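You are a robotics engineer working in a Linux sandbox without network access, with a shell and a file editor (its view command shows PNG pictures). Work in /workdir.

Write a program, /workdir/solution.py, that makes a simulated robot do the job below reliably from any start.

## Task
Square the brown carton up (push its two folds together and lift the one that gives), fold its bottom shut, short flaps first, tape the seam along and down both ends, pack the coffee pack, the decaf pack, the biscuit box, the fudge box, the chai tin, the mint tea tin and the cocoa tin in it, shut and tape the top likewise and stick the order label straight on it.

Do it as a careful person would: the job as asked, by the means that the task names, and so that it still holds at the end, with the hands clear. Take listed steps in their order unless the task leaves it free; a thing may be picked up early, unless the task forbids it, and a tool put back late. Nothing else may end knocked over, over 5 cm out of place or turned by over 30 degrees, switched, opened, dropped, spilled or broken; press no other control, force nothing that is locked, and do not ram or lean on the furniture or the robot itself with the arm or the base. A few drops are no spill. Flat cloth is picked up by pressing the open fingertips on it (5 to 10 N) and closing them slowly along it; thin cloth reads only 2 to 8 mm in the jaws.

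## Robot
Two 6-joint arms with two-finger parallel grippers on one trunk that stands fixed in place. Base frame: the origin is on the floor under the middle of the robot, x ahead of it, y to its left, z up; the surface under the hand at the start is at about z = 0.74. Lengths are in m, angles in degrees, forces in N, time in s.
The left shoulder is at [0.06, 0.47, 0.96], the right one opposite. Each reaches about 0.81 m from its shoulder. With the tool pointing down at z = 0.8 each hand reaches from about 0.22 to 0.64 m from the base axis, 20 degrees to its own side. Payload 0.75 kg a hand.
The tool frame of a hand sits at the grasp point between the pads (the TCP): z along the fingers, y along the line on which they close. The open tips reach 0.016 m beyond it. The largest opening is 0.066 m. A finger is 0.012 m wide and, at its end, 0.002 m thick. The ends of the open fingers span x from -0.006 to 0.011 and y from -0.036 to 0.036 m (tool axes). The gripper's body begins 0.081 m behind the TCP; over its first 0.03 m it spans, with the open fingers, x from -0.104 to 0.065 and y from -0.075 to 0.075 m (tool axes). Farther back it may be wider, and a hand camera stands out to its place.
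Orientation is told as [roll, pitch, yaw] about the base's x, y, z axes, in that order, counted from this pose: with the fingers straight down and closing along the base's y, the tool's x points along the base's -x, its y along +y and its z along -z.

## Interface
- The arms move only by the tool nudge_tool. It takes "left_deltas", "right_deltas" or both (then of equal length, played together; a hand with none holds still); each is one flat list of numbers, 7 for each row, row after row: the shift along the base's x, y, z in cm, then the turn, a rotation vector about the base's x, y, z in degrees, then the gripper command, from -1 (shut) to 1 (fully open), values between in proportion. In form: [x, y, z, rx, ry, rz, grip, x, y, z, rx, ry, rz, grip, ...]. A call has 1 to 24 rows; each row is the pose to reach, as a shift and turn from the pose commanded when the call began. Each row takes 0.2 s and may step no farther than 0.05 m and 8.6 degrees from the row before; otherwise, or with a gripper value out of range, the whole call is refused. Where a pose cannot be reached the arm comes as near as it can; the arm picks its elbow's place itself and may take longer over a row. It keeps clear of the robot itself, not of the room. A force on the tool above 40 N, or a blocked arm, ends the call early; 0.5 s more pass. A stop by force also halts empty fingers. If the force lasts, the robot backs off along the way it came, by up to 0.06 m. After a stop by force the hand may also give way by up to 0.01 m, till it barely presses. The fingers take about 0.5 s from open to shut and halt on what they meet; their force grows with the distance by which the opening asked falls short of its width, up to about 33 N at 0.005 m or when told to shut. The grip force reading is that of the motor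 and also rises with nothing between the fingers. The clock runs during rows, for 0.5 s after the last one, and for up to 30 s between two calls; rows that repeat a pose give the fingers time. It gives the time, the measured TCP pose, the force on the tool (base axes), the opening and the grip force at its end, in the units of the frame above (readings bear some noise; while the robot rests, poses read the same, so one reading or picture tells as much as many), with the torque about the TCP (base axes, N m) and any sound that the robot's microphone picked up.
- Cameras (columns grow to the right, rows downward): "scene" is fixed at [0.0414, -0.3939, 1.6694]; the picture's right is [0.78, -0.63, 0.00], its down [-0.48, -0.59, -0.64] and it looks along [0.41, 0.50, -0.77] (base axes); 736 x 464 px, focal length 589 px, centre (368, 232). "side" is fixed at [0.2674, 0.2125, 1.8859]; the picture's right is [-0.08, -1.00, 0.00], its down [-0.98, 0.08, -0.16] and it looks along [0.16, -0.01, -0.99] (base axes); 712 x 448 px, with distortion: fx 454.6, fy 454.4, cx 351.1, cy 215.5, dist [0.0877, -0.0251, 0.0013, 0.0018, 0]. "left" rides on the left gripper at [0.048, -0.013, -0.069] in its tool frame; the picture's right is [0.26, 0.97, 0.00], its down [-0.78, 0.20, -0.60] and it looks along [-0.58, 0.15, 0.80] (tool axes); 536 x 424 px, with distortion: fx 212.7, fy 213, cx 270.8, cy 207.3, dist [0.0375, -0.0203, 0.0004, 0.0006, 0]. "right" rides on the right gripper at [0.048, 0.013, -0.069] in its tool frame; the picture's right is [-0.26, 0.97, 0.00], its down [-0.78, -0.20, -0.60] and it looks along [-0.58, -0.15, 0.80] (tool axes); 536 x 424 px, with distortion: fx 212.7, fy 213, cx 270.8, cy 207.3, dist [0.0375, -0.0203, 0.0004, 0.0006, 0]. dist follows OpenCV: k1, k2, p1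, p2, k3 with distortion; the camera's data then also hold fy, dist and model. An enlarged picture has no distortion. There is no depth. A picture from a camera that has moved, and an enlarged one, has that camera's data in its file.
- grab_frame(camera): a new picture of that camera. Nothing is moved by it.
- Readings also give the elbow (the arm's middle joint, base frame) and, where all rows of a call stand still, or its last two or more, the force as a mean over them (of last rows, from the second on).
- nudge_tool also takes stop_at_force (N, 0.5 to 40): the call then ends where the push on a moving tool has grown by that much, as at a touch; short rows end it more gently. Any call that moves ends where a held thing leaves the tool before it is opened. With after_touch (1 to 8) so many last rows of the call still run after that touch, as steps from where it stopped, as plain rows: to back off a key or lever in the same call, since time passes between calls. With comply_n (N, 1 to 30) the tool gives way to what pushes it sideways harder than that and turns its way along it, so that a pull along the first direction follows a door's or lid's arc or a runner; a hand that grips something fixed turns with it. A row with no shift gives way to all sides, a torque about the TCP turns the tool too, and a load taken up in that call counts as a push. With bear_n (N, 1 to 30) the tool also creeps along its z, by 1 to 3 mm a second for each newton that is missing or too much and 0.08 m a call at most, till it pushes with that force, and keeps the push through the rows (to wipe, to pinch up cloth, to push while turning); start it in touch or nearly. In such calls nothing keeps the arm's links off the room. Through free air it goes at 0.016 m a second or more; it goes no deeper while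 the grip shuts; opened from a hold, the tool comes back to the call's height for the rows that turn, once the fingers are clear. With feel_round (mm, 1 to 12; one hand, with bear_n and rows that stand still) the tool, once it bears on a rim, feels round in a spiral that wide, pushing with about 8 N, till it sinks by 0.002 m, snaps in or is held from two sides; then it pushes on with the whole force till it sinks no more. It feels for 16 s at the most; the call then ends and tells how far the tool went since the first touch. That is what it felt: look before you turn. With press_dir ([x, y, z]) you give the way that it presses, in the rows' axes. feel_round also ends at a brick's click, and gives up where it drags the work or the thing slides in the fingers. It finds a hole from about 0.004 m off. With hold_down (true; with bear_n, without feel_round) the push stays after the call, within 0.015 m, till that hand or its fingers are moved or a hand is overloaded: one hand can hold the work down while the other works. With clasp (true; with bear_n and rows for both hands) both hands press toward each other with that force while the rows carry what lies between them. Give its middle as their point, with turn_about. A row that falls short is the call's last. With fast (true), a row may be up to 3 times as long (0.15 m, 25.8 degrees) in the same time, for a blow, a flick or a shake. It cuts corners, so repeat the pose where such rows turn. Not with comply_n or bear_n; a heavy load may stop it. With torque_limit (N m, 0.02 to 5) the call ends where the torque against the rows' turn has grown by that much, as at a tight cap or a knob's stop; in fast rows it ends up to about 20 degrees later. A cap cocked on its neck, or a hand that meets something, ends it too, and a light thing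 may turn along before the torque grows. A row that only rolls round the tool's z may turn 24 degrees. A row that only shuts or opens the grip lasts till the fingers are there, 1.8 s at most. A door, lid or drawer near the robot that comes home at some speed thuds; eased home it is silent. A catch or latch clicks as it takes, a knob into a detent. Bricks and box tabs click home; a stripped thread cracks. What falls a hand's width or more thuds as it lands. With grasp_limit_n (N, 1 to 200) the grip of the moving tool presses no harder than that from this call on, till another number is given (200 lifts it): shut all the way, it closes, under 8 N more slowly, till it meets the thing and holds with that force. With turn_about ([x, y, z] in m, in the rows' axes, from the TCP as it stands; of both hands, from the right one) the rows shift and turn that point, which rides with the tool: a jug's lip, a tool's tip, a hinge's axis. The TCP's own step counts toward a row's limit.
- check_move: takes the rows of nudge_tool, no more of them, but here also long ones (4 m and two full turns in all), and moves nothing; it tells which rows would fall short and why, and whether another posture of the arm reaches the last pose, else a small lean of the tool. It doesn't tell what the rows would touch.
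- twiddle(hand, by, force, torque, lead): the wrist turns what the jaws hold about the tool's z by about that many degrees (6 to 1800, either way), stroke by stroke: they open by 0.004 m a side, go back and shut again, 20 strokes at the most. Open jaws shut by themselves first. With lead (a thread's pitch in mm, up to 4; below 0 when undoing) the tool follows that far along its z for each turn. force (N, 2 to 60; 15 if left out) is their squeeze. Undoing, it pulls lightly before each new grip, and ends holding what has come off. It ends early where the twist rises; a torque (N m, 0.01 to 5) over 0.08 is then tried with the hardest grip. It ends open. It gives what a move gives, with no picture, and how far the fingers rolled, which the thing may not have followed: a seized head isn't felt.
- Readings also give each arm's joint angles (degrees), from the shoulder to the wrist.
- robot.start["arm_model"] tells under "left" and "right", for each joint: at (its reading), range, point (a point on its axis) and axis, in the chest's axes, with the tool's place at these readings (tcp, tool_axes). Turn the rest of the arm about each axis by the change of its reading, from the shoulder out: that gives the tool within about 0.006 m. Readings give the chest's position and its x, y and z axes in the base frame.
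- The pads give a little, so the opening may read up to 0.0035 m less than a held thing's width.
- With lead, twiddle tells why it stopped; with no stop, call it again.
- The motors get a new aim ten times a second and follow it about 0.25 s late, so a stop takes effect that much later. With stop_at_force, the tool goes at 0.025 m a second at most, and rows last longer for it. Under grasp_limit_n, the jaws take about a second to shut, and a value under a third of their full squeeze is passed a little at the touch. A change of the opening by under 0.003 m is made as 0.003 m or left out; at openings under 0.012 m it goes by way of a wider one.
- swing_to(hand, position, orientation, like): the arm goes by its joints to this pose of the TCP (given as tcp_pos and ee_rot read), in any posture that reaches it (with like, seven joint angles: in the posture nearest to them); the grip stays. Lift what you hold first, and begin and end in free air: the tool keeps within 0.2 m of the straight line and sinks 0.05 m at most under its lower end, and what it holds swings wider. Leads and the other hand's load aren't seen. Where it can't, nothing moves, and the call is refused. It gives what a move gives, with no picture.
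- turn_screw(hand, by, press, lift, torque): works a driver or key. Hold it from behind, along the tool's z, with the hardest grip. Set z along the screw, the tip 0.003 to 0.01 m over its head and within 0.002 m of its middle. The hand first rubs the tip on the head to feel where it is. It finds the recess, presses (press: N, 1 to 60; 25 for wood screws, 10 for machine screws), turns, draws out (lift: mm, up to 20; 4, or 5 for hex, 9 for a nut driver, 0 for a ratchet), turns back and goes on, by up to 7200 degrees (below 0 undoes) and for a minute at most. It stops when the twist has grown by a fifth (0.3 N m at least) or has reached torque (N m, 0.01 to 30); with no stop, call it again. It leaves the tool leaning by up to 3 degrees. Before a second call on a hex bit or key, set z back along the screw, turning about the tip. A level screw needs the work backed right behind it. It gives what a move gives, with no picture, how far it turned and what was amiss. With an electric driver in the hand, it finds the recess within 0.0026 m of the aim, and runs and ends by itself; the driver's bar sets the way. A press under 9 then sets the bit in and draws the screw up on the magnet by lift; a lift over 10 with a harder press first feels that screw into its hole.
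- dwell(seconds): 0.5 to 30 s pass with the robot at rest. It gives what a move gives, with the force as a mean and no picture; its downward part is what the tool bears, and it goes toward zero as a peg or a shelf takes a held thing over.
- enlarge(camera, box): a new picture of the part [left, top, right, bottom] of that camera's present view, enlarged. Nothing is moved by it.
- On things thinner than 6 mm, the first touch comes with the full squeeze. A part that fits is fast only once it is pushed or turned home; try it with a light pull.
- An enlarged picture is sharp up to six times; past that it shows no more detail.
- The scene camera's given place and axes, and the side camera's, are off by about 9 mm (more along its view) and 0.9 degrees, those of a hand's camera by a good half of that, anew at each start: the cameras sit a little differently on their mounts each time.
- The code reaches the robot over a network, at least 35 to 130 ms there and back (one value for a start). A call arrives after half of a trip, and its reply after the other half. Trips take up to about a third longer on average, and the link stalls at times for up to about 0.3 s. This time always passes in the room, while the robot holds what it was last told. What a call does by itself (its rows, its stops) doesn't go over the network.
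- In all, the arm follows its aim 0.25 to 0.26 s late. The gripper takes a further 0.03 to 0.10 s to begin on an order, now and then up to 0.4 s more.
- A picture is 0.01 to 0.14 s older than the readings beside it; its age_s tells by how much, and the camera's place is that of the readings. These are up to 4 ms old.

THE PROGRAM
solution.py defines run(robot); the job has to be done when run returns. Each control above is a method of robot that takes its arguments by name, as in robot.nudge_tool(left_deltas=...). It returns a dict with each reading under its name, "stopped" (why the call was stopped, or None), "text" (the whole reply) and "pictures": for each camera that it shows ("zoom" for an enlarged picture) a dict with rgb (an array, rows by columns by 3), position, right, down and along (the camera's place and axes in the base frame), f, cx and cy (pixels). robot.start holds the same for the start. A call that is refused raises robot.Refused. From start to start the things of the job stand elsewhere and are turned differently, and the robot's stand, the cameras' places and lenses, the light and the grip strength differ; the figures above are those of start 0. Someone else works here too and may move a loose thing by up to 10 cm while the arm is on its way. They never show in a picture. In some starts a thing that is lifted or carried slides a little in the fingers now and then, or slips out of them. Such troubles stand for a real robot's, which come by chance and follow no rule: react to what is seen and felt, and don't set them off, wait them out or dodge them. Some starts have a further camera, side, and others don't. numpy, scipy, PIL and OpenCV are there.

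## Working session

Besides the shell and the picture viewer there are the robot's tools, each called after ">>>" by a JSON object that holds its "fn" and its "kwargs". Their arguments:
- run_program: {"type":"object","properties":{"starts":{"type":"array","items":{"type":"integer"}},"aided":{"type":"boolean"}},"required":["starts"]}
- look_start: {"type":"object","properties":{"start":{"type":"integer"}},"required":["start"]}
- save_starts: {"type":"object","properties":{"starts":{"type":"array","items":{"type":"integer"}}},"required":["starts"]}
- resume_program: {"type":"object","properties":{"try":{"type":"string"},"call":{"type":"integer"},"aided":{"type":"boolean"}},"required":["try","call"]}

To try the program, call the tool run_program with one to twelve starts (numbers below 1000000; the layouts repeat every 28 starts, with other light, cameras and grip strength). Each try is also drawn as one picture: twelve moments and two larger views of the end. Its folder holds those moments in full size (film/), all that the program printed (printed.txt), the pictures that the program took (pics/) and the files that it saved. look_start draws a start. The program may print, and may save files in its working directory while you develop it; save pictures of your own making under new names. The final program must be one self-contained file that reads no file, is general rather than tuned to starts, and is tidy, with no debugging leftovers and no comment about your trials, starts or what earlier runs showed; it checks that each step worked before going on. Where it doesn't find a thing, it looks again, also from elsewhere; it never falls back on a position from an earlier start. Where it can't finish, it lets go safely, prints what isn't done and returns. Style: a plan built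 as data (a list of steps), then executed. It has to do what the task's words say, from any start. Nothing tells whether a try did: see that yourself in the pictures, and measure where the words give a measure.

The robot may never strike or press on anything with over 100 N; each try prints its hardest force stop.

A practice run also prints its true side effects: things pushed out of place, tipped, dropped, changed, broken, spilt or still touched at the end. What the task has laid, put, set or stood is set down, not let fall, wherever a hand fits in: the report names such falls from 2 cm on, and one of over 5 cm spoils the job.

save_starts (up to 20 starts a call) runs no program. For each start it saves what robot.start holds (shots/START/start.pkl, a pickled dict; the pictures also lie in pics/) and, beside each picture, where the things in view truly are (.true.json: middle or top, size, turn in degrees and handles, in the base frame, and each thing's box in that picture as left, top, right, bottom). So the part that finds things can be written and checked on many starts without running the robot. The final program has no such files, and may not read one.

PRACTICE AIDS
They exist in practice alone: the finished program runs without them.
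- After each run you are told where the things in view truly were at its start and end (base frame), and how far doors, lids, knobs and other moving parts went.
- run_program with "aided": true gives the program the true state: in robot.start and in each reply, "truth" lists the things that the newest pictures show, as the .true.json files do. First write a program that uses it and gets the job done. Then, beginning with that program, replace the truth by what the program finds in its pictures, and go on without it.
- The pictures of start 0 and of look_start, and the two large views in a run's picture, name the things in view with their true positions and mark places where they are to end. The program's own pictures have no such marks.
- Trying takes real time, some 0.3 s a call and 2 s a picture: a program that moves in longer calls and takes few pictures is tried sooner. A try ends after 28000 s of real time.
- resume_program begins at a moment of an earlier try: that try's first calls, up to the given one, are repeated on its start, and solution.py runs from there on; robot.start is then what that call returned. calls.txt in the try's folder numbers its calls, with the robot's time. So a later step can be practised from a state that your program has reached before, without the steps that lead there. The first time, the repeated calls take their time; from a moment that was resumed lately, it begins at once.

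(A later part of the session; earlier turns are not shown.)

>>> {"fn": "run_program", "kwargs": {"starts": [24,25,26,27,67,68,69,71,72,73]}}

```text
start 24: the program ran to its end; ended at 1160 s after 758 calls; force stops 0; side effects: none; picture: runs/202_start24/film.png
truly, at the start (base frame, m): brown carton middle [0.459, -0.054, 0.742], turned -115.0 degrees; coffee pack middle [0.337, 0.362, 0.757], turned 71.0 degrees; brown carton inside top [0.418, -0.035, 0.828], turned -115.0 degrees; decaf pack middle [0.448, 0.177, 0.757], turned -108.0 degrees; biscuit box middle [0.487, 0.396, 0.755], turned 138.0 degrees; fudge box middle [0.604, 0.139, 0.754], turned -138.0 degrees; chai tin middle [0.317, 0.226, 0.758], turned 179.0 degrees; mint tea tin middle [0.555, 0.273, 0.758], turned 129.0 degrees; cocoa tin middle [0.286, 0.097, 0.758], turned -80.0 degrees; order label middle [0.668, -0.367, 0.815], turned -63.0 degrees; brown carton back bottom flap middle [0.301, -0.168, 0.752], turned to 0.0 degrees (shut 90.0, open 0.0); brown carton front bottom flap middle [0.374, -0.014, 0.742], turned to 0.0 degrees (shut 90.0, open 0.0); brown carton left bottom flap middle [0.393, 0.016, 0.749], turned to 0.0 degrees (shut 90.0, open 0.0); brown carton back wall middle [0.386, -0.208, 0.752], turned to 178.0 degrees (shut 90.0, open 0.0); brown carton left wall middle [0.474, -0.022, 0.749], turned to 2.0 degrees (shut 90.0, open 0.0); brown carton back top flap middle [0.471, -0.248, 0.752], turned to 0.0 degrees (shut 90.0, open 0.0)
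truly, at the end (base frame, m): brown carton middle [0.421, 0.041, 0.792], turned -26.0 degrees; coffee pack middle [0.365, 0.039, 0.764], turned -26.0 degrees; brown carton inside top [0.383, -0.037, 0.748], turned -26.0 degrees; decaf pack middle [0.457, -0.007, 0.764], turned -27.0 degrees; biscuit box middle [0.311, -0.069, 0.762], turned 155.0 degrees; fudge box middle [0.408, -0.117, 0.761], turned 155.0 degrees; chai tin middle [0.438, -0.065, 0.765], turned 64.0 degrees; mint tea tin middle [0.385, -0.04, 0.761], turned 154.0 degrees; cocoa tin middle [0.337, -0.014, 0.765], turned -117.0 degrees; order label middle [0.668, -0.367, 0.815], turned -63.0 degrees; brown carton left top flap middle [0.316, -0.003, 0.84], turned to 88.9 degrees (shut 90.0, open 0.0); brown carton front top flap middle [0.406, 0.01, 0.869], turned to 53.3 degrees (shut 90.0, open 0.0); brown carton back top flap middle [0.366, -0.087, 0.869], turned to 53.3 degrees (shut 90.0, open 0.0); brown carton left wall middle [0.276, 0.014, 0.792], turned to 88.0 degrees (shut 90.0, open 0.0); brown carton left bottom flap middle [0.316, -0.003, 0.745], turned to 89.7 degrees (shut 90.0, open 0.0); brown carton right top flap middle [0.456, -0.074, 0.84], turned to 88.9 degrees (shut 90.0, open 0.0)
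truly, parts that move: brown carton back bottom flap turns from 90 (shut) to 0 (open) degrees: 0 at the start, -1.5 to 90.4 on the way, 90 at the end; brown carton front bottom flap turns from 90 (shut) to 0 (open) degrees: 0 at the start, -1.5 to 90.4 on the way, 90 at the end; brown carton left bottom flap turns from 90 (shut) to 0 (open) degrees: 0 at the start, 0 to 154.4 on the way, 89.7 at the end; brown carton back wall turns from 90 (shut) to 0 (open) degrees: 178 at the start, 45 to 178 on the way, 92.1 at the end; brown carton left wall turns from 90 (shut) to 0 (open) degrees: 2 at the start, 2 to 135 on the way, 88 at the end; brown carton back top flap turns from 90 (shut) to 0 (open) degrees: 0 at the start, -1.2 to 90.3 on the way, 53.3 at the end; brown carton left top flap turns from 90 (shut) to 0 (open) degrees: 0 at the start, 0 to 129.5 on the way, 88.9 at the end; brown carton front top flap turns from 90 (shut) to 0 (open) degrees: 0 at the start, 0 to 90.3 on the way, 53.3 at the end
pack the coffee pack: stopped in row 6 (left hand): the held thing left the tool; the commanded pose is now the measured one
shut and tape the top: stopped in row 4 (right hand): the held thing left the tool; the commanded pose is now the measured one
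shut and tape the top: stopped in row 20 (right hand): the held thing left the tool; the commanded pose is now the measured one
shut and tape the top: there is no way to reach the gun
shut and tape the top: there is no way to reach the gun
shut and tape the top: there is no way to reach the gun
Not done: shut and tape the top; take the label; stick it on; see that the gun is back in its place

start 25: the program ran to its end; ended at 1091 s after 710 calls; force stops 1, the hardest at 40 N; side effects: none; picture: runs/202_start25/film.png
truly, at the start (base frame, m): coffee pack middle [0.323, 0.192, 0.757], turned 1.0 degrees; brown carton inside top [0.446, -0.131, 0.828], turned -95.0 degrees; decaf pack middle [0.688, 0.142, 0.757], turned 93.0 degrees; biscuit box middle [0.431, 0.329, 0.755], turned -100.0 degrees; fudge box middle [0.675, -0.145, 0.754], turned 84.0 degrees; chai tin middle [0.312, 0.287, 0.758], turned 22.0 degrees; mint tea tin middle [0.521, 0.335, 0.758], turned 108.0 degrees; cocoa tin middle [0.497, 0.224, 0.758], turned -13.0 degrees; order label middle [0.695, -0.47, 0.815], turned -90.0 degrees; brown carton left bottom flap middle [0.404, -0.091, 0.749], turned to 0.0 degrees (shut 90.0, open 0.0); brown carton front bottom flap middle [0.397, -0.126, 0.742], turned to 0.0 degrees (shut 90.0, open 0.0); brown carton left wall middle [0.494, -0.1, 0.749], turned to 2.0 degrees (shut 90.0, open 0.0); brown carton back bottom flap middle [0.381, -0.295, 0.752], turned to 0.0 degrees (shut 90.0, open 0.0); brown carton back wall middle [0.475, -0.304, 0.752], turned to 178.0 degrees (shut 90.0, open 0.0); brown carton left top flap middle [0.583, -0.108, 0.749], turned to 0.0 degrees (shut 90.0, open 0.0); brown carton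 front top flap middle [0.584, -0.144, 0.742], turned to 0.0 degrees (shut 90.0, open 0.0)
truly, at the end (base frame, m): brown carton middle [0.427, 0.027, 0.792], turned -19.0 degrees; coffee pack middle [0.372, 0.019, 0.764], turned -19.0 degrees; brown carton inside top [0.399, -0.055, 0.748], turned -19.0 degrees; decaf pack middle [0.471, -0.015, 0.764], turned 161.0 degrees; biscuit box middle [0.334, -0.098, 0.762], turned 161.0 degrees; fudge box middle [0.43, -0.131, 0.761], turned 161.0 degrees; chai tin middle [0.457, -0.08, 0.765], turned -110.0 degrees; mint tea tin middle [0.406, -0.06, 0.761], turned 70.0 degrees; cocoa tin middle [0.357, -0.043, 0.765], turned -20.0 degrees; order label middle [0.39, -0.094, 0.845], turned -109.0 degrees; brown carton back top flap middle [0.391, -0.098, 0.843], turned to 90.2 degrees (shut 90.0, open 0.0); brown carton front top flap middle [0.413, -0.014, 0.843], turned to 90.2 degrees (shut 90.0, open 0.0); brown carton back wall middle [0.377, -0.139, 0.792], turned to 92.2 degrees (shut 90.0, open 0.0); brown carton left top flap middle [0.328, -0.029, 0.839], turned to 90.0 degrees (shut 90.0, open 0.0); brown carton right top flap middle [0.476, -0.083, 0.839], turned to 90.0 degrees (shut 90.0, open 0.0); brown carton left wall middle [0.287, -0.017, 0.792], turned to 87.8 degrees (shut 90.0, open 0.0)
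truly, parts that move: brown carton left bottom flap turns from 90 (shut) to 0 (open) degrees: 0 at the start, 0 to 154.2 on the way, 89.7 at the end; brown carton front bottom flap turns from 90 (shut) to 0 (open) degrees: 0 at the start, -0.7 to 90.4 on the way, 90 at the end; brown carton left wall turns from 90 (shut) to 0 (open) degrees: 2 at the start, 2 to 135 on the way, 87.8 at the end; brown carton back bottom flap turns from 90 (shut) to 0 (open) degrees: 0 at the start, -0.8 to 90.4 on the way, 90 at the end; brown carton back wall turns from 90 (shut) to 0 (open) degrees: 178 at the start, 45 to 178 on the way, 92.2 at the end; brown carton left top flap turns from 90 (shut) to 0 (open) degrees: 0 at the start, 0 to 129.5 on the way, 90 at the end; brown carton front top flap turns from 90 (shut) to 0 (open) degrees: 0 at the start, 0 to 90.3 on the way, 90.2 at the end; brown carton back top flap turns from 90 (shut) to 0 (open) degrees: 0 at the start, -0.5 to 90.3 on the way, 90.2 at the end
pack the biscuit box: stopped in row 6 (left hand): the held thing left the tool; the commanded pose is now the measured one
Done.

start 26: the program did not end by itself; ended at 27654 s after 22514 calls; force stops 0; side effects: tp biscuits is still touched; picture: runs/202_start26/film.png
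truly, at the start (base frame, m): brown carton middle [0.343, -0.121, 0.742], turned -57.0 degrees; coffee pack middle [0.308, 0.127, 0.757], turned 14.0 degrees; brown carton inside top [0.305, -0.145, 0.828], turned -57.0 degrees; decaf pack middle [0.607, -0.115, 0.757], turned -132.0 degrees; biscuit box middle [0.307, 0.239, 0.755], turned 54.0 degrees; fudge box middle [0.528, 0.13, 0.754], turned -179.0 degrees; chai tin middle [0.608, 0.188, 0.758], turned 89.0 degrees; mint tea tin middle [0.422, 0.12, 0.758], turned 50.0 degrees; cocoa tin middle [0.54, 0.262, 0.758], turned -116.0 degrees; order label middle [0.774, -0.486, 0.815], turned -92.0 degrees; brown carton left wall middle [0.324, -0.091, 0.749], turned to 2.0 degrees (shut 90.0, open 0.0); brown carton left bottom flap middle [0.248, -0.14, 0.749], turned to 0.0 degrees (shut 90.0, open 0.0); brown carton front bottom flap middle [0.264, -0.171, 0.742], turned to 0.0 degrees (shut 90.0, open 0.0); brown carton left top flap middle [0.399, -0.043, 0.749], turned to 0.0 degrees (shut 90.0, open 0.0); brown carton front top flap middle [0.422, -0.07, 0.742], turned to 0.0 degrees (shut 90.0, open 0.0); brown carton back wall middle [0.434, -0.264, 0.752], turned to 178.0 degrees (shut 90.0, open 0.0)
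truly, at the end (base frame, m): coffee pack middle [0.433, 0.227, 0.757], turned 0.0 degrees; brown carton inside top [0.305, -0.145, 0.828], turned -57.0 degrees; decaf pack middle [0.607, -0.115, 0.757], turned -132.0 degrees; biscuit box middle [0.289, 0.228, 0.863], turned -1.0 degrees; fudge box middle [0.528, 0.13, 0.754], turned -179.0 degrees; chai tin middle [0.608, 0.188, 0.758], turned 89.0 degrees; mint tea tin middle [0.428, 0.354, 0.758], turned 89.0 degrees; cocoa tin middle [0.54, 0.262, 0.758], turned -116.0 degrees; order label middle [0.774, -0.486, 0.815], turned -92.0 degrees; brown carton left top flap middle [0.399, -0.043, 0.749], turned to 0.0 degrees (shut 90.0, open 0.0); red tape gun middle [0.414, -0.576, 0.769], turned 10.0 degrees; brown carton right bottom flap middle [0.377, -0.342, 0.745], turned to -0.0 degrees (shut 90.0, open 0.0); brown carton left wall middle [0.324, -0.091, 0.749], turned to 2.0 degrees (shut 90.0, open 0.0); brown carton back bottom flap middle [0.355, -0.314, 0.752], turned to 0.0 degrees (shut 90.0, open 0.0); brown carton front top flap middle [0.422, -0.07, 0.742], turned to 0.0 degrees (shut 90.0, open 0.0); brown carton back wall middle [0.434, -0.264, 0.752], turned to 178.0 degrees (shut 90.0, open 0.0)
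truly, parts that move: brown carton left wall turns from 90 (shut) to 0 (open) degrees: 2 at the start, 2 to 2 on the way, 2 at the end; brown carton left bottom flap turns from 90 (shut) to 0 (open) degrees: 0 at the start, 0 to 0 on the way, 0 at the end; brown carton front bottom flap turns from 90 (shut) to 0 (open) degrees: 0 at the start, 0 to 0 on the way, 0 at the end; brown carton left top flap turns from 90 (shut) to 0 (open) degrees: 0 at the start, 0 to 0 on the way, 0 at the end; brown carton front top flap turns from 90 (shut) to 0 (open) degrees: 0 at the start, 0 to 0 on the way, 0 at the end; brown carton back wall turns from 90 (shut) to 0 (open) degrees: 178 at the start, 178 to 178 on the way, 178 at the end; brown carton back top flap turns from 90 (shut) to 0 (open) degrees: 0 at the start, 0 to 0 on the way, 0 at the end; brown carton right bottom flap turns from 90 (shut) to 0 (open) degrees: -0 at the start, -0 to -0 on the way, -0 at the end
square the carton up: maximum recursion depth exceeded

start 27: the program ran to its end; ended at 1096 s after 696 calls; force stops 0; side effects: none; picture: runs/202_start27/film.png
truly, at the start (base frame, m): brown carton middle [0.45, 0.015, 0.742], turned -90.0 degrees; coffee pack middle [0.451, 0.431, 0.757], turned 33.0 degrees; brown carton inside top [0.405, 0.015, 0.828], turned -90.0 degrees; decaf pack middle [0.413, 0.193, 0.757], turned 73.0 degrees; biscuit box middle [0.627, 0.382, 0.755], turned 26.0 degrees; fudge box middle [0.3, 0.332, 0.754], turned 99.0 degrees; chai tin middle [0.446, 0.34, 0.758], turned -176.0 degrees; mint tea tin middle [0.575, 0.19, 0.758], turned -102.0 degrees; cocoa tin middle [0.669, 0.197, 0.758], turned 42.0 degrees; order label middle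 [0.695, -0.37, 0.815], turned -90.0 degrees; brown carton front bottom flap middle [0.356, 0.015, 0.742], turned to 0.0 degrees (shut 90.0, open 0.0); brown carton left bottom flap middle [0.36, 0.05, 0.749], turned to 0.0 degrees (shut 90.0, open 0.0); brown carton back bottom flap middle [0.356, -0.155, 0.752], turned to 0.0 degrees (shut 90.0, open 0.0); brown carton left wall middle [0.45, 0.05, 0.749], turned to 2.0 degrees (shut 90.0, open 0.0); brown carton back wall middle [0.45, -0.155, 0.752], turned to 178.0 degrees (shut 90.0, open 0.0); brown carton right bottom flap middle [0.36, -0.19, 0.745], turned to -0.0 degrees (shut 90.0, open 0.0)
truly, at the end (base frame, m): brown carton middle [0.419, 0.029, 0.792], turned -23.0 degrees; coffee pack middle [0.367, 0.019, 0.764], turned -18.0 degrees; brown carton inside top [0.386, -0.051, 0.748], turned -23.0 degrees; decaf pack middle [0.465, -0.018, 0.764], turned 157.0 degrees; biscuit box middle [0.32, -0.09, 0.762], turned 157.0 degrees; fudge box middle [0.423, -0.133, 0.761], turned 157.0 degrees; chai tin middle [0.443, -0.079, 0.765], turned 158.0 degrees; mint tea tin middle [0.39, -0.057, 0.761], turned -113.0 degrees; cocoa tin middle [0.341, -0.038, 0.765], turned -112.0 degrees; order label middle [0.371, -0.088, 0.845], turned -113.0 degrees; brown carton back top flap middle [0.374, -0.093, 0.843], turned to 90.2 degrees (shut 90.0, open 0.0); brown carton front top flap middle [0.402, -0.01, 0.843], turned to 90.2 degrees (shut 90.0, open 0.0); brown carton left top flap middle [0.316, -0.02, 0.839], turned to 90.0 degrees (shut 90.0, open 0.0); brown carton right top flap middle [0.46, -0.083, 0.839], turned to 90.0 degrees (shut 90.0, open 0.0); brown carton back wall middle [0.357, -0.133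, 0.792], turned to 92.0 degrees (shut 90.0, open 0.0); red tape gun middle [0.468, -0.426, 0.769], turned 10.0 degrees
truly, parts that move: brown carton front bottom flap turns from 90 (shut) to 0 (open) degrees: 0 at the start, 0 to 90.4 on the way, 90 at the end; brown carton left bottom flap turns from 90 (shut) to 0 (open) degrees: 0 at the start, 0 to 154.9 on the way, 89.7 at the end; brown carton back bottom flap turns from 90 (shut) to 0 (open) degrees: 0 at the start, -0.4 to 90.4 on the way, 90 at the end; brown carton left wall turns from 90 (shut) to 0 (open) degrees: 2 at the start, 2 to 135 on the way, 88 at the end; brown carton back wall turns from 90 (shut) to 0 (open) degrees: 178 at the start, 45 to 178 on the way, 92 at the end; brown carton right bottom flap turns from 90 (shut) to 0 (open) degrees: -0 at the start, -0 to 152.7 on the way, 89.7 at the end; brown carton left top flap turns from 90 (shut) to 0 (open) degrees: 0 at the start, 0 to 129.5 on the way, 90 at the end; brown carton front top flap turns from 90 (shut) to 0 (open) degrees: 0 at the start, 0 to 90.3 on the way, 90.2 at the end
Done.

start 67: the program ran to its end; ended at 1069 s after 686 calls; force stops 0; side effects: none; picture: runs/202_start67/film.png
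truly, at the start (base frame, m): coffee pack middle [0.471, 0.331, 0.757], turned -152.0 degrees; brown carton inside top [0.405, -0.085, 0.828], turned -90.0 degrees; decaf pack middle [0.344, 0.332, 0.757], turned 161.0 degrees; biscuit box middle [0.667, -0.175, 0.755], turned 141.0 degrees; fudge box middle [0.679, 0.134, 0.754], turned -100.0 degrees; chai tin middle [0.315, 0.248, 0.758], turned -9.0 degrees; mint tea tin middle [0.387, 0.203, 0.758], turned -152.0 degrees; cocoa tin middle [0.542, 0.08, 0.758], turned -92.0 degrees; order label middle [0.695, -0.47, 0.815], turned -90.0 degrees; brown carton front bottom flap middle [0.356, -0.085, 0.742], turned to 0.0 degrees (shut 90.0, open 0.0); brown carton left bottom flap middle [0.36, -0.05, 0.749], turned to 0.0 degrees (shut 90.0, open 0.0); brown carton left wall middle [0.45, -0.05, 0.749], turned to 2.0 degrees (shut 90.0, open 0.0); brown carton back bottom flap middle [0.356, -0.255, 0.752], turned to 0.0 degrees (shut 90.0, open 0.0); brown carton back wall middle [0.45, -0.255, 0.752], turned to 178.0 degrees (shut 90.0, open 0.0); brown carton left top flap middle [0.54, -0.05, 0.749], turned to 0.0 degrees (shut 90.0, open 0.0); brown carton front top flap middle [0.544, -0.085, 0.742], turned to 0.0 degrees (shut 90.0, open 0.0)
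truly, at the end (base frame, m): brown carton middle [0.425, 0.032, 0.792], turned -20.0 degrees; coffee pack middle [0.37, 0.022, 0.764], turned 163.0 degrees; brown carton inside top [0.394, -0.049, 0.748], turned -20.0 degrees; decaf pack middle [0.47, -0.017, 0.764], turned -16.0 degrees; biscuit box middle [0.327, -0.089, 0.762], turned -22.0 degrees; fudge box middle [0.415, -0.123, 0.761], turned -20.0 degrees; chai tin middle [0.45, -0.077, 0.765], turned 159.0 degrees; cocoa tin middle [0.345, -0.035, 0.765], turned 159.0 degrees; order label middle [0.381, -0.088, 0.845], turned -111.0 degrees; brown carton back top flap middle [0.384, -0.092, 0.843], turned to 90.2 degrees (shut 90.0, open 0.0); brown carton front top flap middle [0.409, -0.009, 0.843], turned to 90.2 degrees (shut 90.0, open 0.0); brown carton back wall middle [0.368, -0.132, 0.792], turned to 91.7 degrees (shut 90.0, open 0.0); brown carton left top flap middle [0.323, -0.022, 0.839], turned to 90.0 degrees (shut 90.0, open 0.0); brown carton right top flap middle [0.47, -0.079, 0.839], turned to 90.0 degrees (shut 90.0, open 0.0); brown carton left wall middle [0.282, -0.008, 0.792], turned to 88.3 degrees (shut 90.0, open 0.0); brown carton right wall middle [0.511, -0.093, 0.792], turned to 88.3 degrees (shut 90.0, open 0.0)
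truly, parts that move: brown carton front bottom flap turns from 90 (shut) to 0 (open) degrees: 0 at the start, 0 to 90.4 on the way, 90 at the end; brown carton left bottom flap turns from 90 (shut) to 0 (open) degrees: 0 at the start, 0 to 154.1 on the way, 89.7 at the end; brown carton left wall turns from 90 (shut) to 0 (open) degrees: 2 at the start, 2 to 135 on the way, 88.3 at the end; brown carton back bottom flap turns from 90 (shut) to 0 (open) degrees: 0 at the start, -0.9 to 90.4 on the way, 90 at the end; brown carton back wall turns from 90 (shut) to 0 (open) degrees: 178 at the start, 45 to 178 on the way, 91.7 at the end; brown carton left top flap turns from 90 (shut) to 0 (open) degrees: 0 at the start, 0 to 129.5 on the way, 90 at the end; brown carton front top flap turns from 90 (shut) to 0 (open) degrees: 0 at the start, 0 to 90.3 on the way, 90.2 at the end; brown carton back top flap turns from 90 (shut) to 0 (open) degrees: 0 at the start, -2 to 90.3 on the way, 90.2 at the end
Done.

start 68: the program ran to its end; ended at 1271 s after 820 calls; force stops 1, the hardest at 40 N; side effects: none; picture: runs/202_start68/film.png
truly, at the start (base frame, m): brown carton middle [0.404, -0.045, 0.742], turned -87.0 degrees; coffee pack middle [0.385, 0.144, 0.757], turned -180.0 degrees; brown carton inside top [0.359, -0.047, 0.828], turned -87.0 degrees; decaf pack middle [0.41, 0.261, 0.757], turned -63.0 degrees; biscuit box middle [0.573, 0.379, 0.755], turned 175.0 degrees; fudge box middle [0.581, 0.043, 0.754], turned 75.0 degrees; chai tin middle [0.292, 0.343, 0.758], turned -31.0 degrees; mint tea tin middle [0.555, 0.261, 0.758], turned -97.0 degrees; cocoa tin middle [0.501, 0.178, 0.758], turned 166.0 degrees;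 order label middle [0.758, -0.345, 0.815], turned -107.0 degrees; brown carton left bottom flap middle [0.312, -0.015, 0.749], turned to 0.0 degrees (shut 90.0, open 0.0); brown carton front bottom flap middle [0.31, -0.05, 0.742], turned to 0.0 degrees (shut 90.0, open 0.0); brown carton left wall middle [0.402, -0.01, 0.749], turned to 2.0 degrees (shut 90.0, open 0.0); brown carton back bottom flap middle [0.318, -0.22, 0.752], turned to 0.0 degrees (shut 90.0, open 0.0); brown carton back wall middle [0.412, -0.215, 0.752], turned to 178.0 degrees (shut 90.0, open 0.0); brown carton left top flap middle [0.492, -0.006, 0.749], turned to 0.0 degrees (shut 90.0, open 0.0)
truly, at the end (base frame, m): brown carton middle [0.433, 0.029, 0.792], turned -20.0 degrees; coffee pack middle [0.38, 0.02, 0.764], turned 160.0 degrees; brown carton inside top [0.403, -0.052, 0.748], turned -20.0 degrees; decaf pack middle [0.476, -0.016, 0.764], turned -22.0 degrees; biscuit box middle [0.341, -0.097, 0.762], turned 160.0 degrees; fudge box middle [0.438, -0.131, 0.761], turned 160.0 degrees; chai tin middle [0.463, -0.079, 0.765], turned 69.0 degrees; mint tea tin middle [0.405, -0.055, 0.761], turned -110.0 degrees; cocoa tin middle [0.355, -0.036, 0.765], turned 159.0 degrees; order label middle [0.389, -0.091, 0.845], turned -109.0 degrees; brown carton back top flap middle [0.395, -0.096, 0.843], turned to 90.2 degrees (shut 90.0, open 0.0); brown carton front top flap middle [0.418, -0.011, 0.843], turned to 90.2 degrees (shut 90.0, open 0.0); brown carton right top flap middle [0.48, -0.082, 0.839], turned to 90.0 degrees (shut 90.0, open 0.0); brown carton back wall middle [0.38, -0.136, 0.792], turned to 92.2 degrees (shut 90.0, open 0.0); brown carton left top flap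 middle [0.333, -0.026, 0.839], turned to 90.0 degrees (shut 90.0, open 0.0); red tape gun middle [0.418, -0.475, 0.769], turned 11.0 degrees
truly, parts that move: brown carton left bottom flap turns from 90 (shut) to 0 (open) degrees: 0 at the start, 0 to 154.6 on the way, 89.7 at the end; brown carton front bottom flap turns from 90 (shut) to 0 (open) degrees: 0 at the start, -0.8 to 90.4 on the way, 90 at the end; brown carton left wall turns from 90 (shut) to 0 (open) degrees: 2 at the start, 2 to 135 on the way, 87.8 at the end; brown carton back bottom flap turns from 90 (shut) to 0 (open) degrees: 0 at the start, -3.5 to 90.3 on the way, 90 at the end; brown carton back wall turns from 90 (shut) to 0 (open) degrees: 178 at the start, 45 to 178 on the way, 92.2 at the end; brown carton left top flap turns from 90 (shut) to 0 (open) degrees: 0 at the start, 0 to 129.5 on the way, 90 at the end; brown carton front top flap turns from 90 (shut) to 0 (open) degrees: 0 at the start, 0 to 90.3 on the way, 90.2 at the end; brown carton back top flap turns from 90 (shut) to 0 (open) degrees: 0 at the start, -0.8 to 90.3 on the way, 90.2 at the end
pack the coffee pack: stopped in row 5 (left hand): the held thing left the tool; the commanded pose is now the measured one
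shut and tape the top: it didn't work
Done.

start 69: the program ran to its end; ended at 993 s after 666 calls; force stops 0; side effects: none; picture: runs/202_start69/film.png
truly, at the start (base frame, m): brown carton middle [0.45, 0.015, 0.742], turned -90.0 degrees; coffee pack middle [0.34, 0.23, 0.757], turned -87.0 degrees; brown carton inside top [0.405, 0.015, 0.828], turned -90.0 degrees; decaf pack middle [0.425, 0.23, 0.757], turned -92.0 degrees; biscuit box middle [0.51, 0.23, 0.755], turned -88.0 degrees; fudge box middle [0.61, 0.256, 0.754], turned 71.0 degrees; chai tin middle [0.452, 0.414, 0.758], turned 124.0 degrees; mint tea tin middle [0.642, 0.112, 0.758], turned -34.0 degrees; cocoa tin middle [0.323, 0.325, 0.758], turned -7.0 degrees; order label middle [0.695, -0.37, 0.815], turned -90.0 degrees; brown carton back bottom flap middle [0.356, -0.155, 0.752], turned to 0.0 degrees (shut 90.0, open 0.0); brown carton front bottom flap middle [0.356, 0.015, 0.742], turned to 0.0 degrees (shut 90.0, open 0.0); brown carton right bottom flap middle [0.36, -0.19, 0.745], turned to -0.0 degrees (shut 90.0, open 0.0); brown carton back wall middle [0.45, -0.155, 0.752], turned to 178.0 degrees (shut 90.0, open 0.0); brown carton left bottom flap middle [0.36, 0.05, 0.749], turned to 0.0 degrees (shut 90.0, open 0.0); brown carton left wall middle [0.45, 0.05, 0.749], turned to 2.0 degrees (shut 90.0, open 0.0)
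truly, at the end (base frame, m): brown carton middle [0.429, 0.027, 0.792], turned -22.0 degrees; coffee pack middle [0.374, 0.017, 0.764], turned -20.0 degrees; brown carton inside top [0.397, -0.054, 0.748], turned -22.0 degrees; decaf pack middle [0.468, -0.016, 0.764], turned -22.0 degrees; biscuit box middle [0.33, -0.094, 0.762], turned -22.0 degrees; fudge box middle [0.429, -0.134, 0.761], turned -22.0 degrees; chai tin middle [0.456, -0.079, 0.765], turned 70.0 degrees; mint tea tin middle [0.4, -0.06, 0.761], turned -22.0 degrees; cocoa tin middle [0.349, -0.039, 0.765], turned -22.0 degrees; order label middle [0.382, -0.093, 0.845], turned -112.0 degrees; brown carton back top flap middle [0.385, -0.096, 0.843], turned to 90.2 degrees (shut 90.0, open 0.0); brown carton front top flap middle [0.413, -0.013, 0.843], turned to 90.2 degrees (shut 90.0, open 0.0); brown carton right top flap middle [0.472, -0.085, 0.839], turned to 90.0 degrees (shut 90.0, open 0.0); brown carton left top flap middle [0.326, -0.025, 0.839], turned to 90.0 degrees (shut 90.0, open 0.0); brown carton back wall middle [0.369, -0.136, 0.792], turned to 91.7 degrees (shut 90.0, open 0.0); red tape gun middle [0.46, -0.423, 0.769], turned 10.0 degrees
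truly, parts that move: brown carton back bottom flap turns from 90 (shut) to 0 (open) degrees: 0 at the start, -0.3 to 90.4 on the way, 90 at the end; brown carton front bottom flap turns from 90 (shut) to 0 (open) degrees: 0 at the start, 0 to 90.4 on the way, 90 at the end; brown carton right bottom flap turns from 90 (shut) to 0 (open) degrees: -0 at the start, -0 to 153 on the way, 89.7 at the end; brown carton back wall turns from 90 (shut) to 0 (open) degrees: 178 at the start, 45 to 178 on the way, 91.7 at the end; brown carton left bottom flap turns from 90 (shut) to 0 (open) degrees: 0 at the start, 0 to 153.8 on the way, 89.7 at the end; brown carton left wall turns from 90 (shut) to 0 (open) degrees: 2 at the start, 2 to 135 on the way, 88.3 at the end; brown carton front top flap turns from 90 (shut) to 0 (open) degrees: 0 at the start, 0 to 90.3 on the way, 90.2 at the end; brown carton left top flap turns from 90 (shut) to 0 (open) degrees: 0 at the start, 0 to 129.4 on the way, 90 at the end
Done.

start 71: the program ran to its end; ended at 1027 s after 671 calls; force stops 0; side effects: none; picture: runs/202_start71/film.png
truly, at the start (base frame, m): brown carton middle [0.45, -0.085, 0.742], turned -90.0 degrees; coffee pack middle [0.476, 0.26, 0.757], turned -89.0 degrees; brown carton inside top [0.405, -0.085, 0.828], turned -90.0 degrees; decaf pack middle [0.485, 0.09, 0.757], turned -34.0 degrees; biscuit box middle [0.371, 0.337, 0.755], turned 103.0 degrees; fudge box middle [0.645, -0.138, 0.754], turned -174.0 degrees; chai tin middle [0.369, 0.115, 0.758], turned 56.0 degrees; mint tea tin middle [0.301, 0.243, 0.758], turned -176.0 degrees; cocoa tin middle [0.601, 0.315, 0.758], turned -2.0 degrees; order label middle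 [0.695, -0.47, 0.815], turned -90.0 degrees; brown carton left bottom flap middle [0.36, -0.05, 0.749], turned to 0.0 degrees (shut 90.0, open 0.0); brown carton front bottom flap middle [0.356, -0.085, 0.742], turned to 0.0 degrees (shut 90.0, open 0.0); brown carton back bottom flap middle [0.356, -0.255, 0.752], turned to 0.0 degrees (shut 90.0, open 0.0); brown carton left wall middle [0.45, -0.05, 0.749], turned to 2.0 degrees (shut 90.0, open 0.0); brown carton back wall middle [0.45, -0.255, 0.752], turned to 178.0 degrees (shut 90.0, open 0.0); brown carton left top flap middle [0.54, -0.05, 0.749], turned to 0.0 degrees (shut 90.0, open 0.0)
truly, at the end (base frame, m): brown carton middle [0.419, 0.028, 0.792], turned -22.0 degrees; coffee pack middle [0.361, 0.021, 0.764], turned -19.0 degrees; brown carton inside top [0.387, -0.052, 0.748], turned -22.0 degrees; decaf pack middle [0.455, -0.015, 0.764], turned 159.0 degrees; biscuit box middle [0.327, -0.096, 0.762], turned 158.0 degrees; fudge box middle [0.429, -0.135, 0.761], turned 159.0 degrees; chai tin middle [0.448, -0.082, 0.765], turned 68.0 degrees; mint tea tin middle [0.393, -0.056, 0.761], turned 68.0 degrees; cocoa tin middle [0.341, -0.038, 0.765], turned -22.0 degrees; order label middle [0.375, -0.094, 0.845], turned -111.0 degrees; brown carton back top flap middle [0.377, -0.095, 0.843], turned to 90.2 degrees (shut 90.0, open 0.0); brown carton front top flap middle [0.403, -0.012, 0.843], turned to 90.2 degrees (shut 90.0, open 0.0); brown carton left top flap middle [0.317, -0.023, 0.839], turned to 90.0 degrees (shut 90.0, open 0.0); brown carton right top flap middle [0.462, -0.084, 0.839], turned to 90.0 degrees (shut 90.0, open 0.0); brown carton back wall middle [0.361, -0.135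, 0.792], turned to 92.2 degrees (shut 90.0, open 0.0); brown carton left wall middle [0.276, -0.009, 0.792], turned to 87.8 degrees (shut 90.0, open 0.0)
truly, parts that move: brown carton left bottom flap turns from 90 (shut) to 0 (open) degrees: 0 at the start, 0 to 154.9 on the way, 89.7 at the end; brown carton front bottom flap turns from 90 (shut) to 0 (open) degrees: 0 at the start, 0 to 90.4 on the way, 90 at the end; brown carton back bottom flap turns from 90 (shut) to 0 (open) degrees: 0 at the start, -0.8 to 90.4 on the way, 90 at the end; brown carton left wall turns from 90 (shut) to 0 (open) degrees: 2 at the start, 2 to 135 on the way, 87.8 at the end; brown carton back wall turns from 90 (shut) to 0 (open) degrees: 178 at the start, 45 to 178 on the way, 92.2 at the end; brown carton left top flap turns from 90 (shut) to 0 (open) degrees: 0 at the start, 0 to 129.5 on the way, 90 at the end; brown carton front top flap turns from 90 (shut) to 0 (open) degrees: 0 at the start, -0.4 to 90.3 on the way, 90.2 at the end; brown carton back top flap turns from 90 (shut) to 0 (open) degrees: 0 at the start, -1.4 to 90.3 on the way, 90.2 at the end
Done.

start 72: the program ran to its end; ended at 952 s after 651 calls; force stops 0; side effects: none; picture: runs/202_start72/film.png
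truly, at the start (base frame, m): brown carton middle [0.416, 0.036, 0.742], turned -107.0 degrees; coffee pack middle [0.285, 0.236, 0.757], turned -83.0 degrees; brown carton inside top [0.373, 0.048, 0.828], turned -107.0 degrees; decaf pack middle [0.424, 0.29, 0.757], turned -80.0 degrees; biscuit box middle [0.545, 0.32, 0.755], turned -78.0 degrees; fudge box middle [0.629, 0.26, 0.754], turned -112.0 degrees; chai tin middle [0.674, 0.392, 0.758], turned -52.0 degrees; mint tea tin middle [0.437, 0.467, 0.758], turned 137.0 degrees; cocoa tin middle [0.34, 0.361, 0.758], turned -106.0 degrees; order label middle [0.643, -0.274, 0.815], turned -90.0 degrees; brown carton back bottom flap middle [0.277, -0.1, 0.752], turned to 0.0 degrees (shut 90.0, open 0.0); brown carton front bottom flap middle [0.326, 0.063, 0.742], turned to 0.0 degrees (shut 90.0, open 0.0); brown carton left bottom flap middle [0.34, 0.095, 0.749], turned to 0.0 degrees (shut 90.0, open 0.0); brown carton back wall middle [0.367, -0.127, 0.752], turned to 178.0 degrees (shut 90.0, open 0.0); brown carton left wall middle [0.426, 0.069, 0.749], turned to 2.0 degrees (shut 90.0, open 0.0); brown carton back top flap middle [0.457, -0.154, 0.752], turned to 0.0 degrees (shut 90.0, open 0.0)
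truly, at the end (base frame, m): brown carton middle [0.425, 0.024, 0.792], turned -21.0 degrees; coffee pack middle [0.373, 0.014, 0.764], turned -18.0 degrees; decaf pack middle [0.47, -0.023, 0.764], turned -20.0 degrees; biscuit box middle [0.328, -0.096, 0.762], turned -24.0 degrees; fudge box middle [0.426, -0.132, 0.761], turned 158.0 degrees; chai tin middle [0.46, -0.086, 0.765], turned -22.0 degrees; mint tea tin middle [0.4, -0.062, 0.761], turned 158.0 degrees; cocoa tin middle [0.345, -0.041, 0.765], turned -111.0 degrees; order label middle [0.383, -0.097, 0.845], turned -111.0 degrees; brown carton back top flap middle [0.379, -0.098, 0.843], turned to 90.2 degrees (shut 90.0, open 0.0); brown carton front top flap middle [0.41, -0.016, 0.843], turned to 90.2 degrees (shut 90.0, open 0.0); red tape gun middle [0.417, -0.382, 0.769], turned 6.0 degrees; brown carton right top flap middle [0.468, -0.085, 0.839], turned to 90.0 degrees (shut 90.0, open 0.0); brown carton left top flap middle [0.321, -0.029, 0.839], turned to 90.0 degrees (shut 90.0, open 0.0); brown carton back wall middle [0.364, -0.138, 0.792], turned to 90.1 degrees (shut 90.0, open 0.0); brown carton left wall middle [0.28, -0.014, 0.792], turned to 89.9 degrees (shut 90.0, open 0.0)
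truly, parts that move: brown carton back bottom flap turns from 90 (shut) to 0 (open) degrees: 0 at the start, -0.6 to 90.5 on the way, 90 at the end; brown carton front bottom flap turns from 90 (shut) to 0 (open) degrees: 0 at the start, -0.5 to 90.5 on the way, 90 at the end; brown carton left bottom flap turns from 90 (shut) to 0 (open) degrees: 0 at the start, 0 to 154.2 on the way, 89.7 at the end; brown carton back wall turns from 90 (shut) to 0 (open) degrees: 178 at the start, 45 to 178 on the way, 90.1 at the end; brown carton left wall turns from 90 (shut) to 0 (open) degrees: 2 at the start, 2 to 135 on the way, 89.9 at the end; brown carton back top flap turns from 90 (shut) to 0 (open) degrees: 0 at the start, -1 to 90.3 on the way, 90.2 at the end; brown carton front top flap turns from 90 (shut) to 0 (open) degrees: 0 at the start, 0 to 90.3 on the way, 90.2 at the end; brown carton left top flap turns from 90 (shut) to 0 (open) degrees: 0 at the start, 0 to 129.4 on the way, 90 at the end
Done.

start 73: the program ran to its end; ended at 1067 s after 668 calls; force stops 0; side effects: none; picture: runs/202_start73/film.png
truly, at the start (base frame, m): brown carton middle [0.465, 0.018, 0.742], turned -97.0 degrees; coffee pack middle [0.453, 0.272, 0.757], turned 76.0 degrees; brown carton inside top [0.421, 0.024, 0.828], turned -97.0 degrees; decaf pack middle [0.375, 0.28, 0.757], turned -92.0 degrees; biscuit box middle [0.468, 0.446, 0.755], turned -116.0 degrees; fudge box middle [0.6, 0.182, 0.754], turned -137.0 degrees; chai tin middle [0.289, 0.38, 0.758], turned 25.0 degrees; mint tea tin middle [0.359, 0.489, 0.758], turned -50.0 degrees; cocoa tin middle [0.582, 0.404, 0.758], turned -174.0 degrees; order label middle [0.645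, -0.32, 0.815], turned -90.0 degrees; brown carton left bottom flap middle [0.38, 0.065, 0.749], turned to 0.0 degrees (shut 90.0, open 0.0); brown carton front bottom flap middle [0.372, 0.03, 0.742], turned to 0.0 degrees (shut 90.0, open 0.0); brown carton left wall middle [0.47, 0.053, 0.749], turned to 2.0 degrees (shut 90.0, open 0.0); brown carton back bottom flap middle [0.35, -0.138, 0.752], turned to 0.0 degrees (shut 90.0, open 0.0); brown carton back wall middle [0.443, -0.15, 0.752], turned to 178.0 degrees (shut 90.0, open 0.0); brown carton right bottom flap middle [0.349, -0.173, 0.745], turned to -0.0 degrees (shut 90.0, open 0.0)
truly, at the end (base frame, m): brown carton middle [0.422, 0.03, 0.792], turned -22.0 degrees; coffee pack middle [0.36, 0.024, 0.764], turned -19.0 degrees; decaf pack middle [0.456, -0.013, 0.764], turned -23.0 degrees; biscuit box middle [0.32, -0.089, 0.762], turned 159.0 degrees; fudge box middle [0.427, -0.133, 0.761], turned 158.0 degrees; chai tin middle [0.446, -0.078, 0.765], turned -112.0 degrees; mint tea tin middle [0.399, -0.057, 0.761], turned -21.0 degrees; cocoa tin middle [0.345, -0.034, 0.765], turned 159.0 degrees; order label middle [0.376, -0.088, 0.845], turned -110.0 degrees; brown carton back top flap middle [0.38, -0.094, 0.843], turned to 90.2 degrees (shut 90.0, open 0.0); brown carton front top flap middle [0.406, -0.01, 0.843], turned to 90.2 degrees (shut 90.0, open 0.0); brown carton right top flap middle [0.465, -0.083, 0.839], turned to 90.0 degrees (shut 90.0, open 0.0); red tape gun middle [0.414, -0.38, 0.769], turned 5.0 degrees; brown carton back wall middle [0.363, -0.134, 0.792], turned to 92.1 degrees (shut 90.0, open 0.0); brown carton left top flap middle [0.32, -0.022, 0.839], turned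 to 90.0 degrees (shut 90.0, open 0.0); brown carton right wall middle [0.506, -0.097, 0.792], turned to 87.9 degrees (shut 90.0, open 0.0)
truly, parts that move: brown carton left bottom flap turns from 90 (shut) to 0 (open) degrees: 0 at the start, 0 to 154.3 on the way, 89.7 at the end; brown carton front bottom flap turns from 90 (shut) to 0 (open) degrees: 0 at the start, 0 to 90.4 on the way, 90 at the end; brown carton left wall turns from 90 (shut) to 0 (open) degrees: 2 at the start, 2 to 135 on the way, 87.9 at the end; brown carton back bottom flap turns from 90 (shut) to 0 (open) degrees: 0 at the start, -0.3 to 90.4 on the way, 90 at the end; brown carton back wall turns from 90 (shut) to 0 (open) degrees: 178 at the start, 45 to 178 on the way, 92.1 at the end; brown carton right bottom flap turns from 90 (shut) to 0 (open) degrees: -0 at the start, -0 to 152.8 on the way, 89.7 at the end; brown carton left top flap turns from 90 (shut) to 0 (open) degrees: 0 at the start, 0 to 129.5 on the way, 90 at the end; brown carton front top flap turns from 90 (shut) to 0 (open) degrees: 0 at the start, 0 to 90.3 on the way, 90.2 at the end
Done.
```

```bash
cd /workdir && ls runs/202_start24 runs/202_start26 | head -40; cat runs/202_start26/printed.txt | head; head -c 1500 runs/202_start26/calls.txt; cat brief.sh; cat src/opts.py; wc src/dev.py
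```

```text
runs/202_start24:
calls.txt
film
film.png
pics
printed.txt
solution.py

runs/202_start26:
calls.txt
film
film.png
pics
printed.txt
solution.py
square the carton up: maximum recursion depth exceeded
1 3.7 s nudge_tool
2 3.9 s grab_frame
3 4.0 s grab_frame
4 7.4 s nudge_tool
5 7.5 s grab_frame
6 7.7 s grab_frame
7 11.0 s nudge_tool
8 11.1 s grab_frame
9 11.3 s grab_frame
10 15.8 s nudge_tool
11 16.0 s grab_frame
12 16.1 s grab_frame
13 20.2 s nudge_tool
14 20.4 s grab_frame
15 20.5 s grab_frame
16 24.7 s nudge_tool
17 24.8 s grab_frame
18 24.9 s grab_frame
19 28.5 s nudge_tool
20 28.6 s grab_frame
21 28.8 s grab_frame
22 31.5 s nudge_tool
23 31.6 s grab_frame
24 31.8 s grab_frame
25 60.0 s nudge_tool
26 60.1 s grab_frame
27 62.2 s nudge_tool
28 62.4 s grab_frame
29 64.7 s nudge_tool
30 64.8 s grab_frame
31 66.9 s nudge_tool
32 67.0 s grab_frame
33 70.7 s nudge_tool
34 70.9 s grab_frame
35 73.0 s nudge_tool
36 73.1 s grab_frame
37 75.4 s nudge_tool
38 75.5 s grab_frame
39 78.2 s nudge_tool
40 78.4 s grab_frame
41 81.4 s nudge_tool
42 84.4 s nudge_tool
43 85.3 s nudge_tool
44 85.4 s grab_frame
45 86.5 s nudge_tool
46 86.6 s grab_frame
47 88.1 s nudge_tool
48 90.7 s nudge_tool
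49 92.6 s nudge_tool
50 94.9 s nudge_tool
51 95.7 s nudge_tool
52 96.6 s nudge_tool
53 97.4 s nudge_tool
54 99.0 s nudge_tool
55 100.5 s nudge_tool
56 102.1 s nudge_tool
57 103.3 s nudge_tool
58 105.2 s nudge_tool
59 105.3 s grab_frame
60 106.4 s nudge_tool
61 107.2 s nudge_tool
62 107.4 s grab_frame
63 108.9 s nudge_tool
64 111.5 s nudge_tool
65 113.3 s nudge_tool
66 116.0 s nudge_tool
67 116.9 s nudge_tool
68 117.7 s nudge_tool
69 119.3 s nudge_tool
70 120.8 s nudge_tool
71 122.4 s nudge_tool
72 123.#!/bin/bash
# brief.sh n : condensed logs
[ ${1:-1} -gt 12 ] && { echo "n is a COUNT of last runs"; exit; }
cd /workdir; date; ./logs.sh ${1:-1} 'confirm True|pick_out True|check t=|set down|lifted|watch t=|STEP \d+\.\d (watch|shift|survey|make_room)|STEP (7|8|9|1[0-3])\.2 pack|taped share (1|0.9)|inside True|tape\(' | python3 -c "
import sys,re
out='';
for l in sys.stdin:
    l=l.rstrip(); m=re.match(r'STEP (\d+\.\d) (\w+).* t=(\d+).* call (\d+)',l)
    if m and m[2]!='check': out+=' %s:%s@%s#%s'%(m[1],m[2][:6],m[3],m[4]); continue
    if out: print(out); out=''
    print(l[:230])
print(out)"
STOP=None; MOST_FAILS=6; D["verbose"]=0
def _turn_line(self,r,*a,**k):
    job=D['job']
    if D.get('step')==(7,0) and k.get('touching') and len(k['touching'])==2:
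        self.robot.grab_frame('scene'); T=dict(D['truth']); b=true_box(T)
        if not b or D.get('rolled') or max(a.aim.p[2] for a in self.arms)>0.94:
            views=[self.look(a) for a in self.arms]; T.update(merged(2)); b=true_box(T); D['truth']=T; keep(views,'turn')
        if b:
            z=job.carton.pose.R.T@b[0].R[:,2]
            print('   turn t=%.1f angle %.0f low %.0f'%(now(),math.degrees(math.atan2(z[0],-z[2]))%360,1000*(b[0].p[2]-TABLE)),*['%s%s'%(a.name[0],ints(1000*(b[0].inv()@(a.pose@vec(0.0025,0,0.016))))) for a in self.arms])
wrapm(Rig,'follow',_turn_line)
wrapm(Folder,'tilt_between',lambda j,r,v:print('   turn t=%.1f seen %d'%(now(),180+r)))
wrapm(Labeller,'size_up_label',lambda j,r:print('   sized q%.2f'%D['q'],thing_line(j.label),'z%.0f'%(1000*(j.label.pose.p[2]-TABLE))))
wrapm(Labeller,'take_label',lambda j,r:st('took label','r'))
  212  1091 14526 src/dev.py
```

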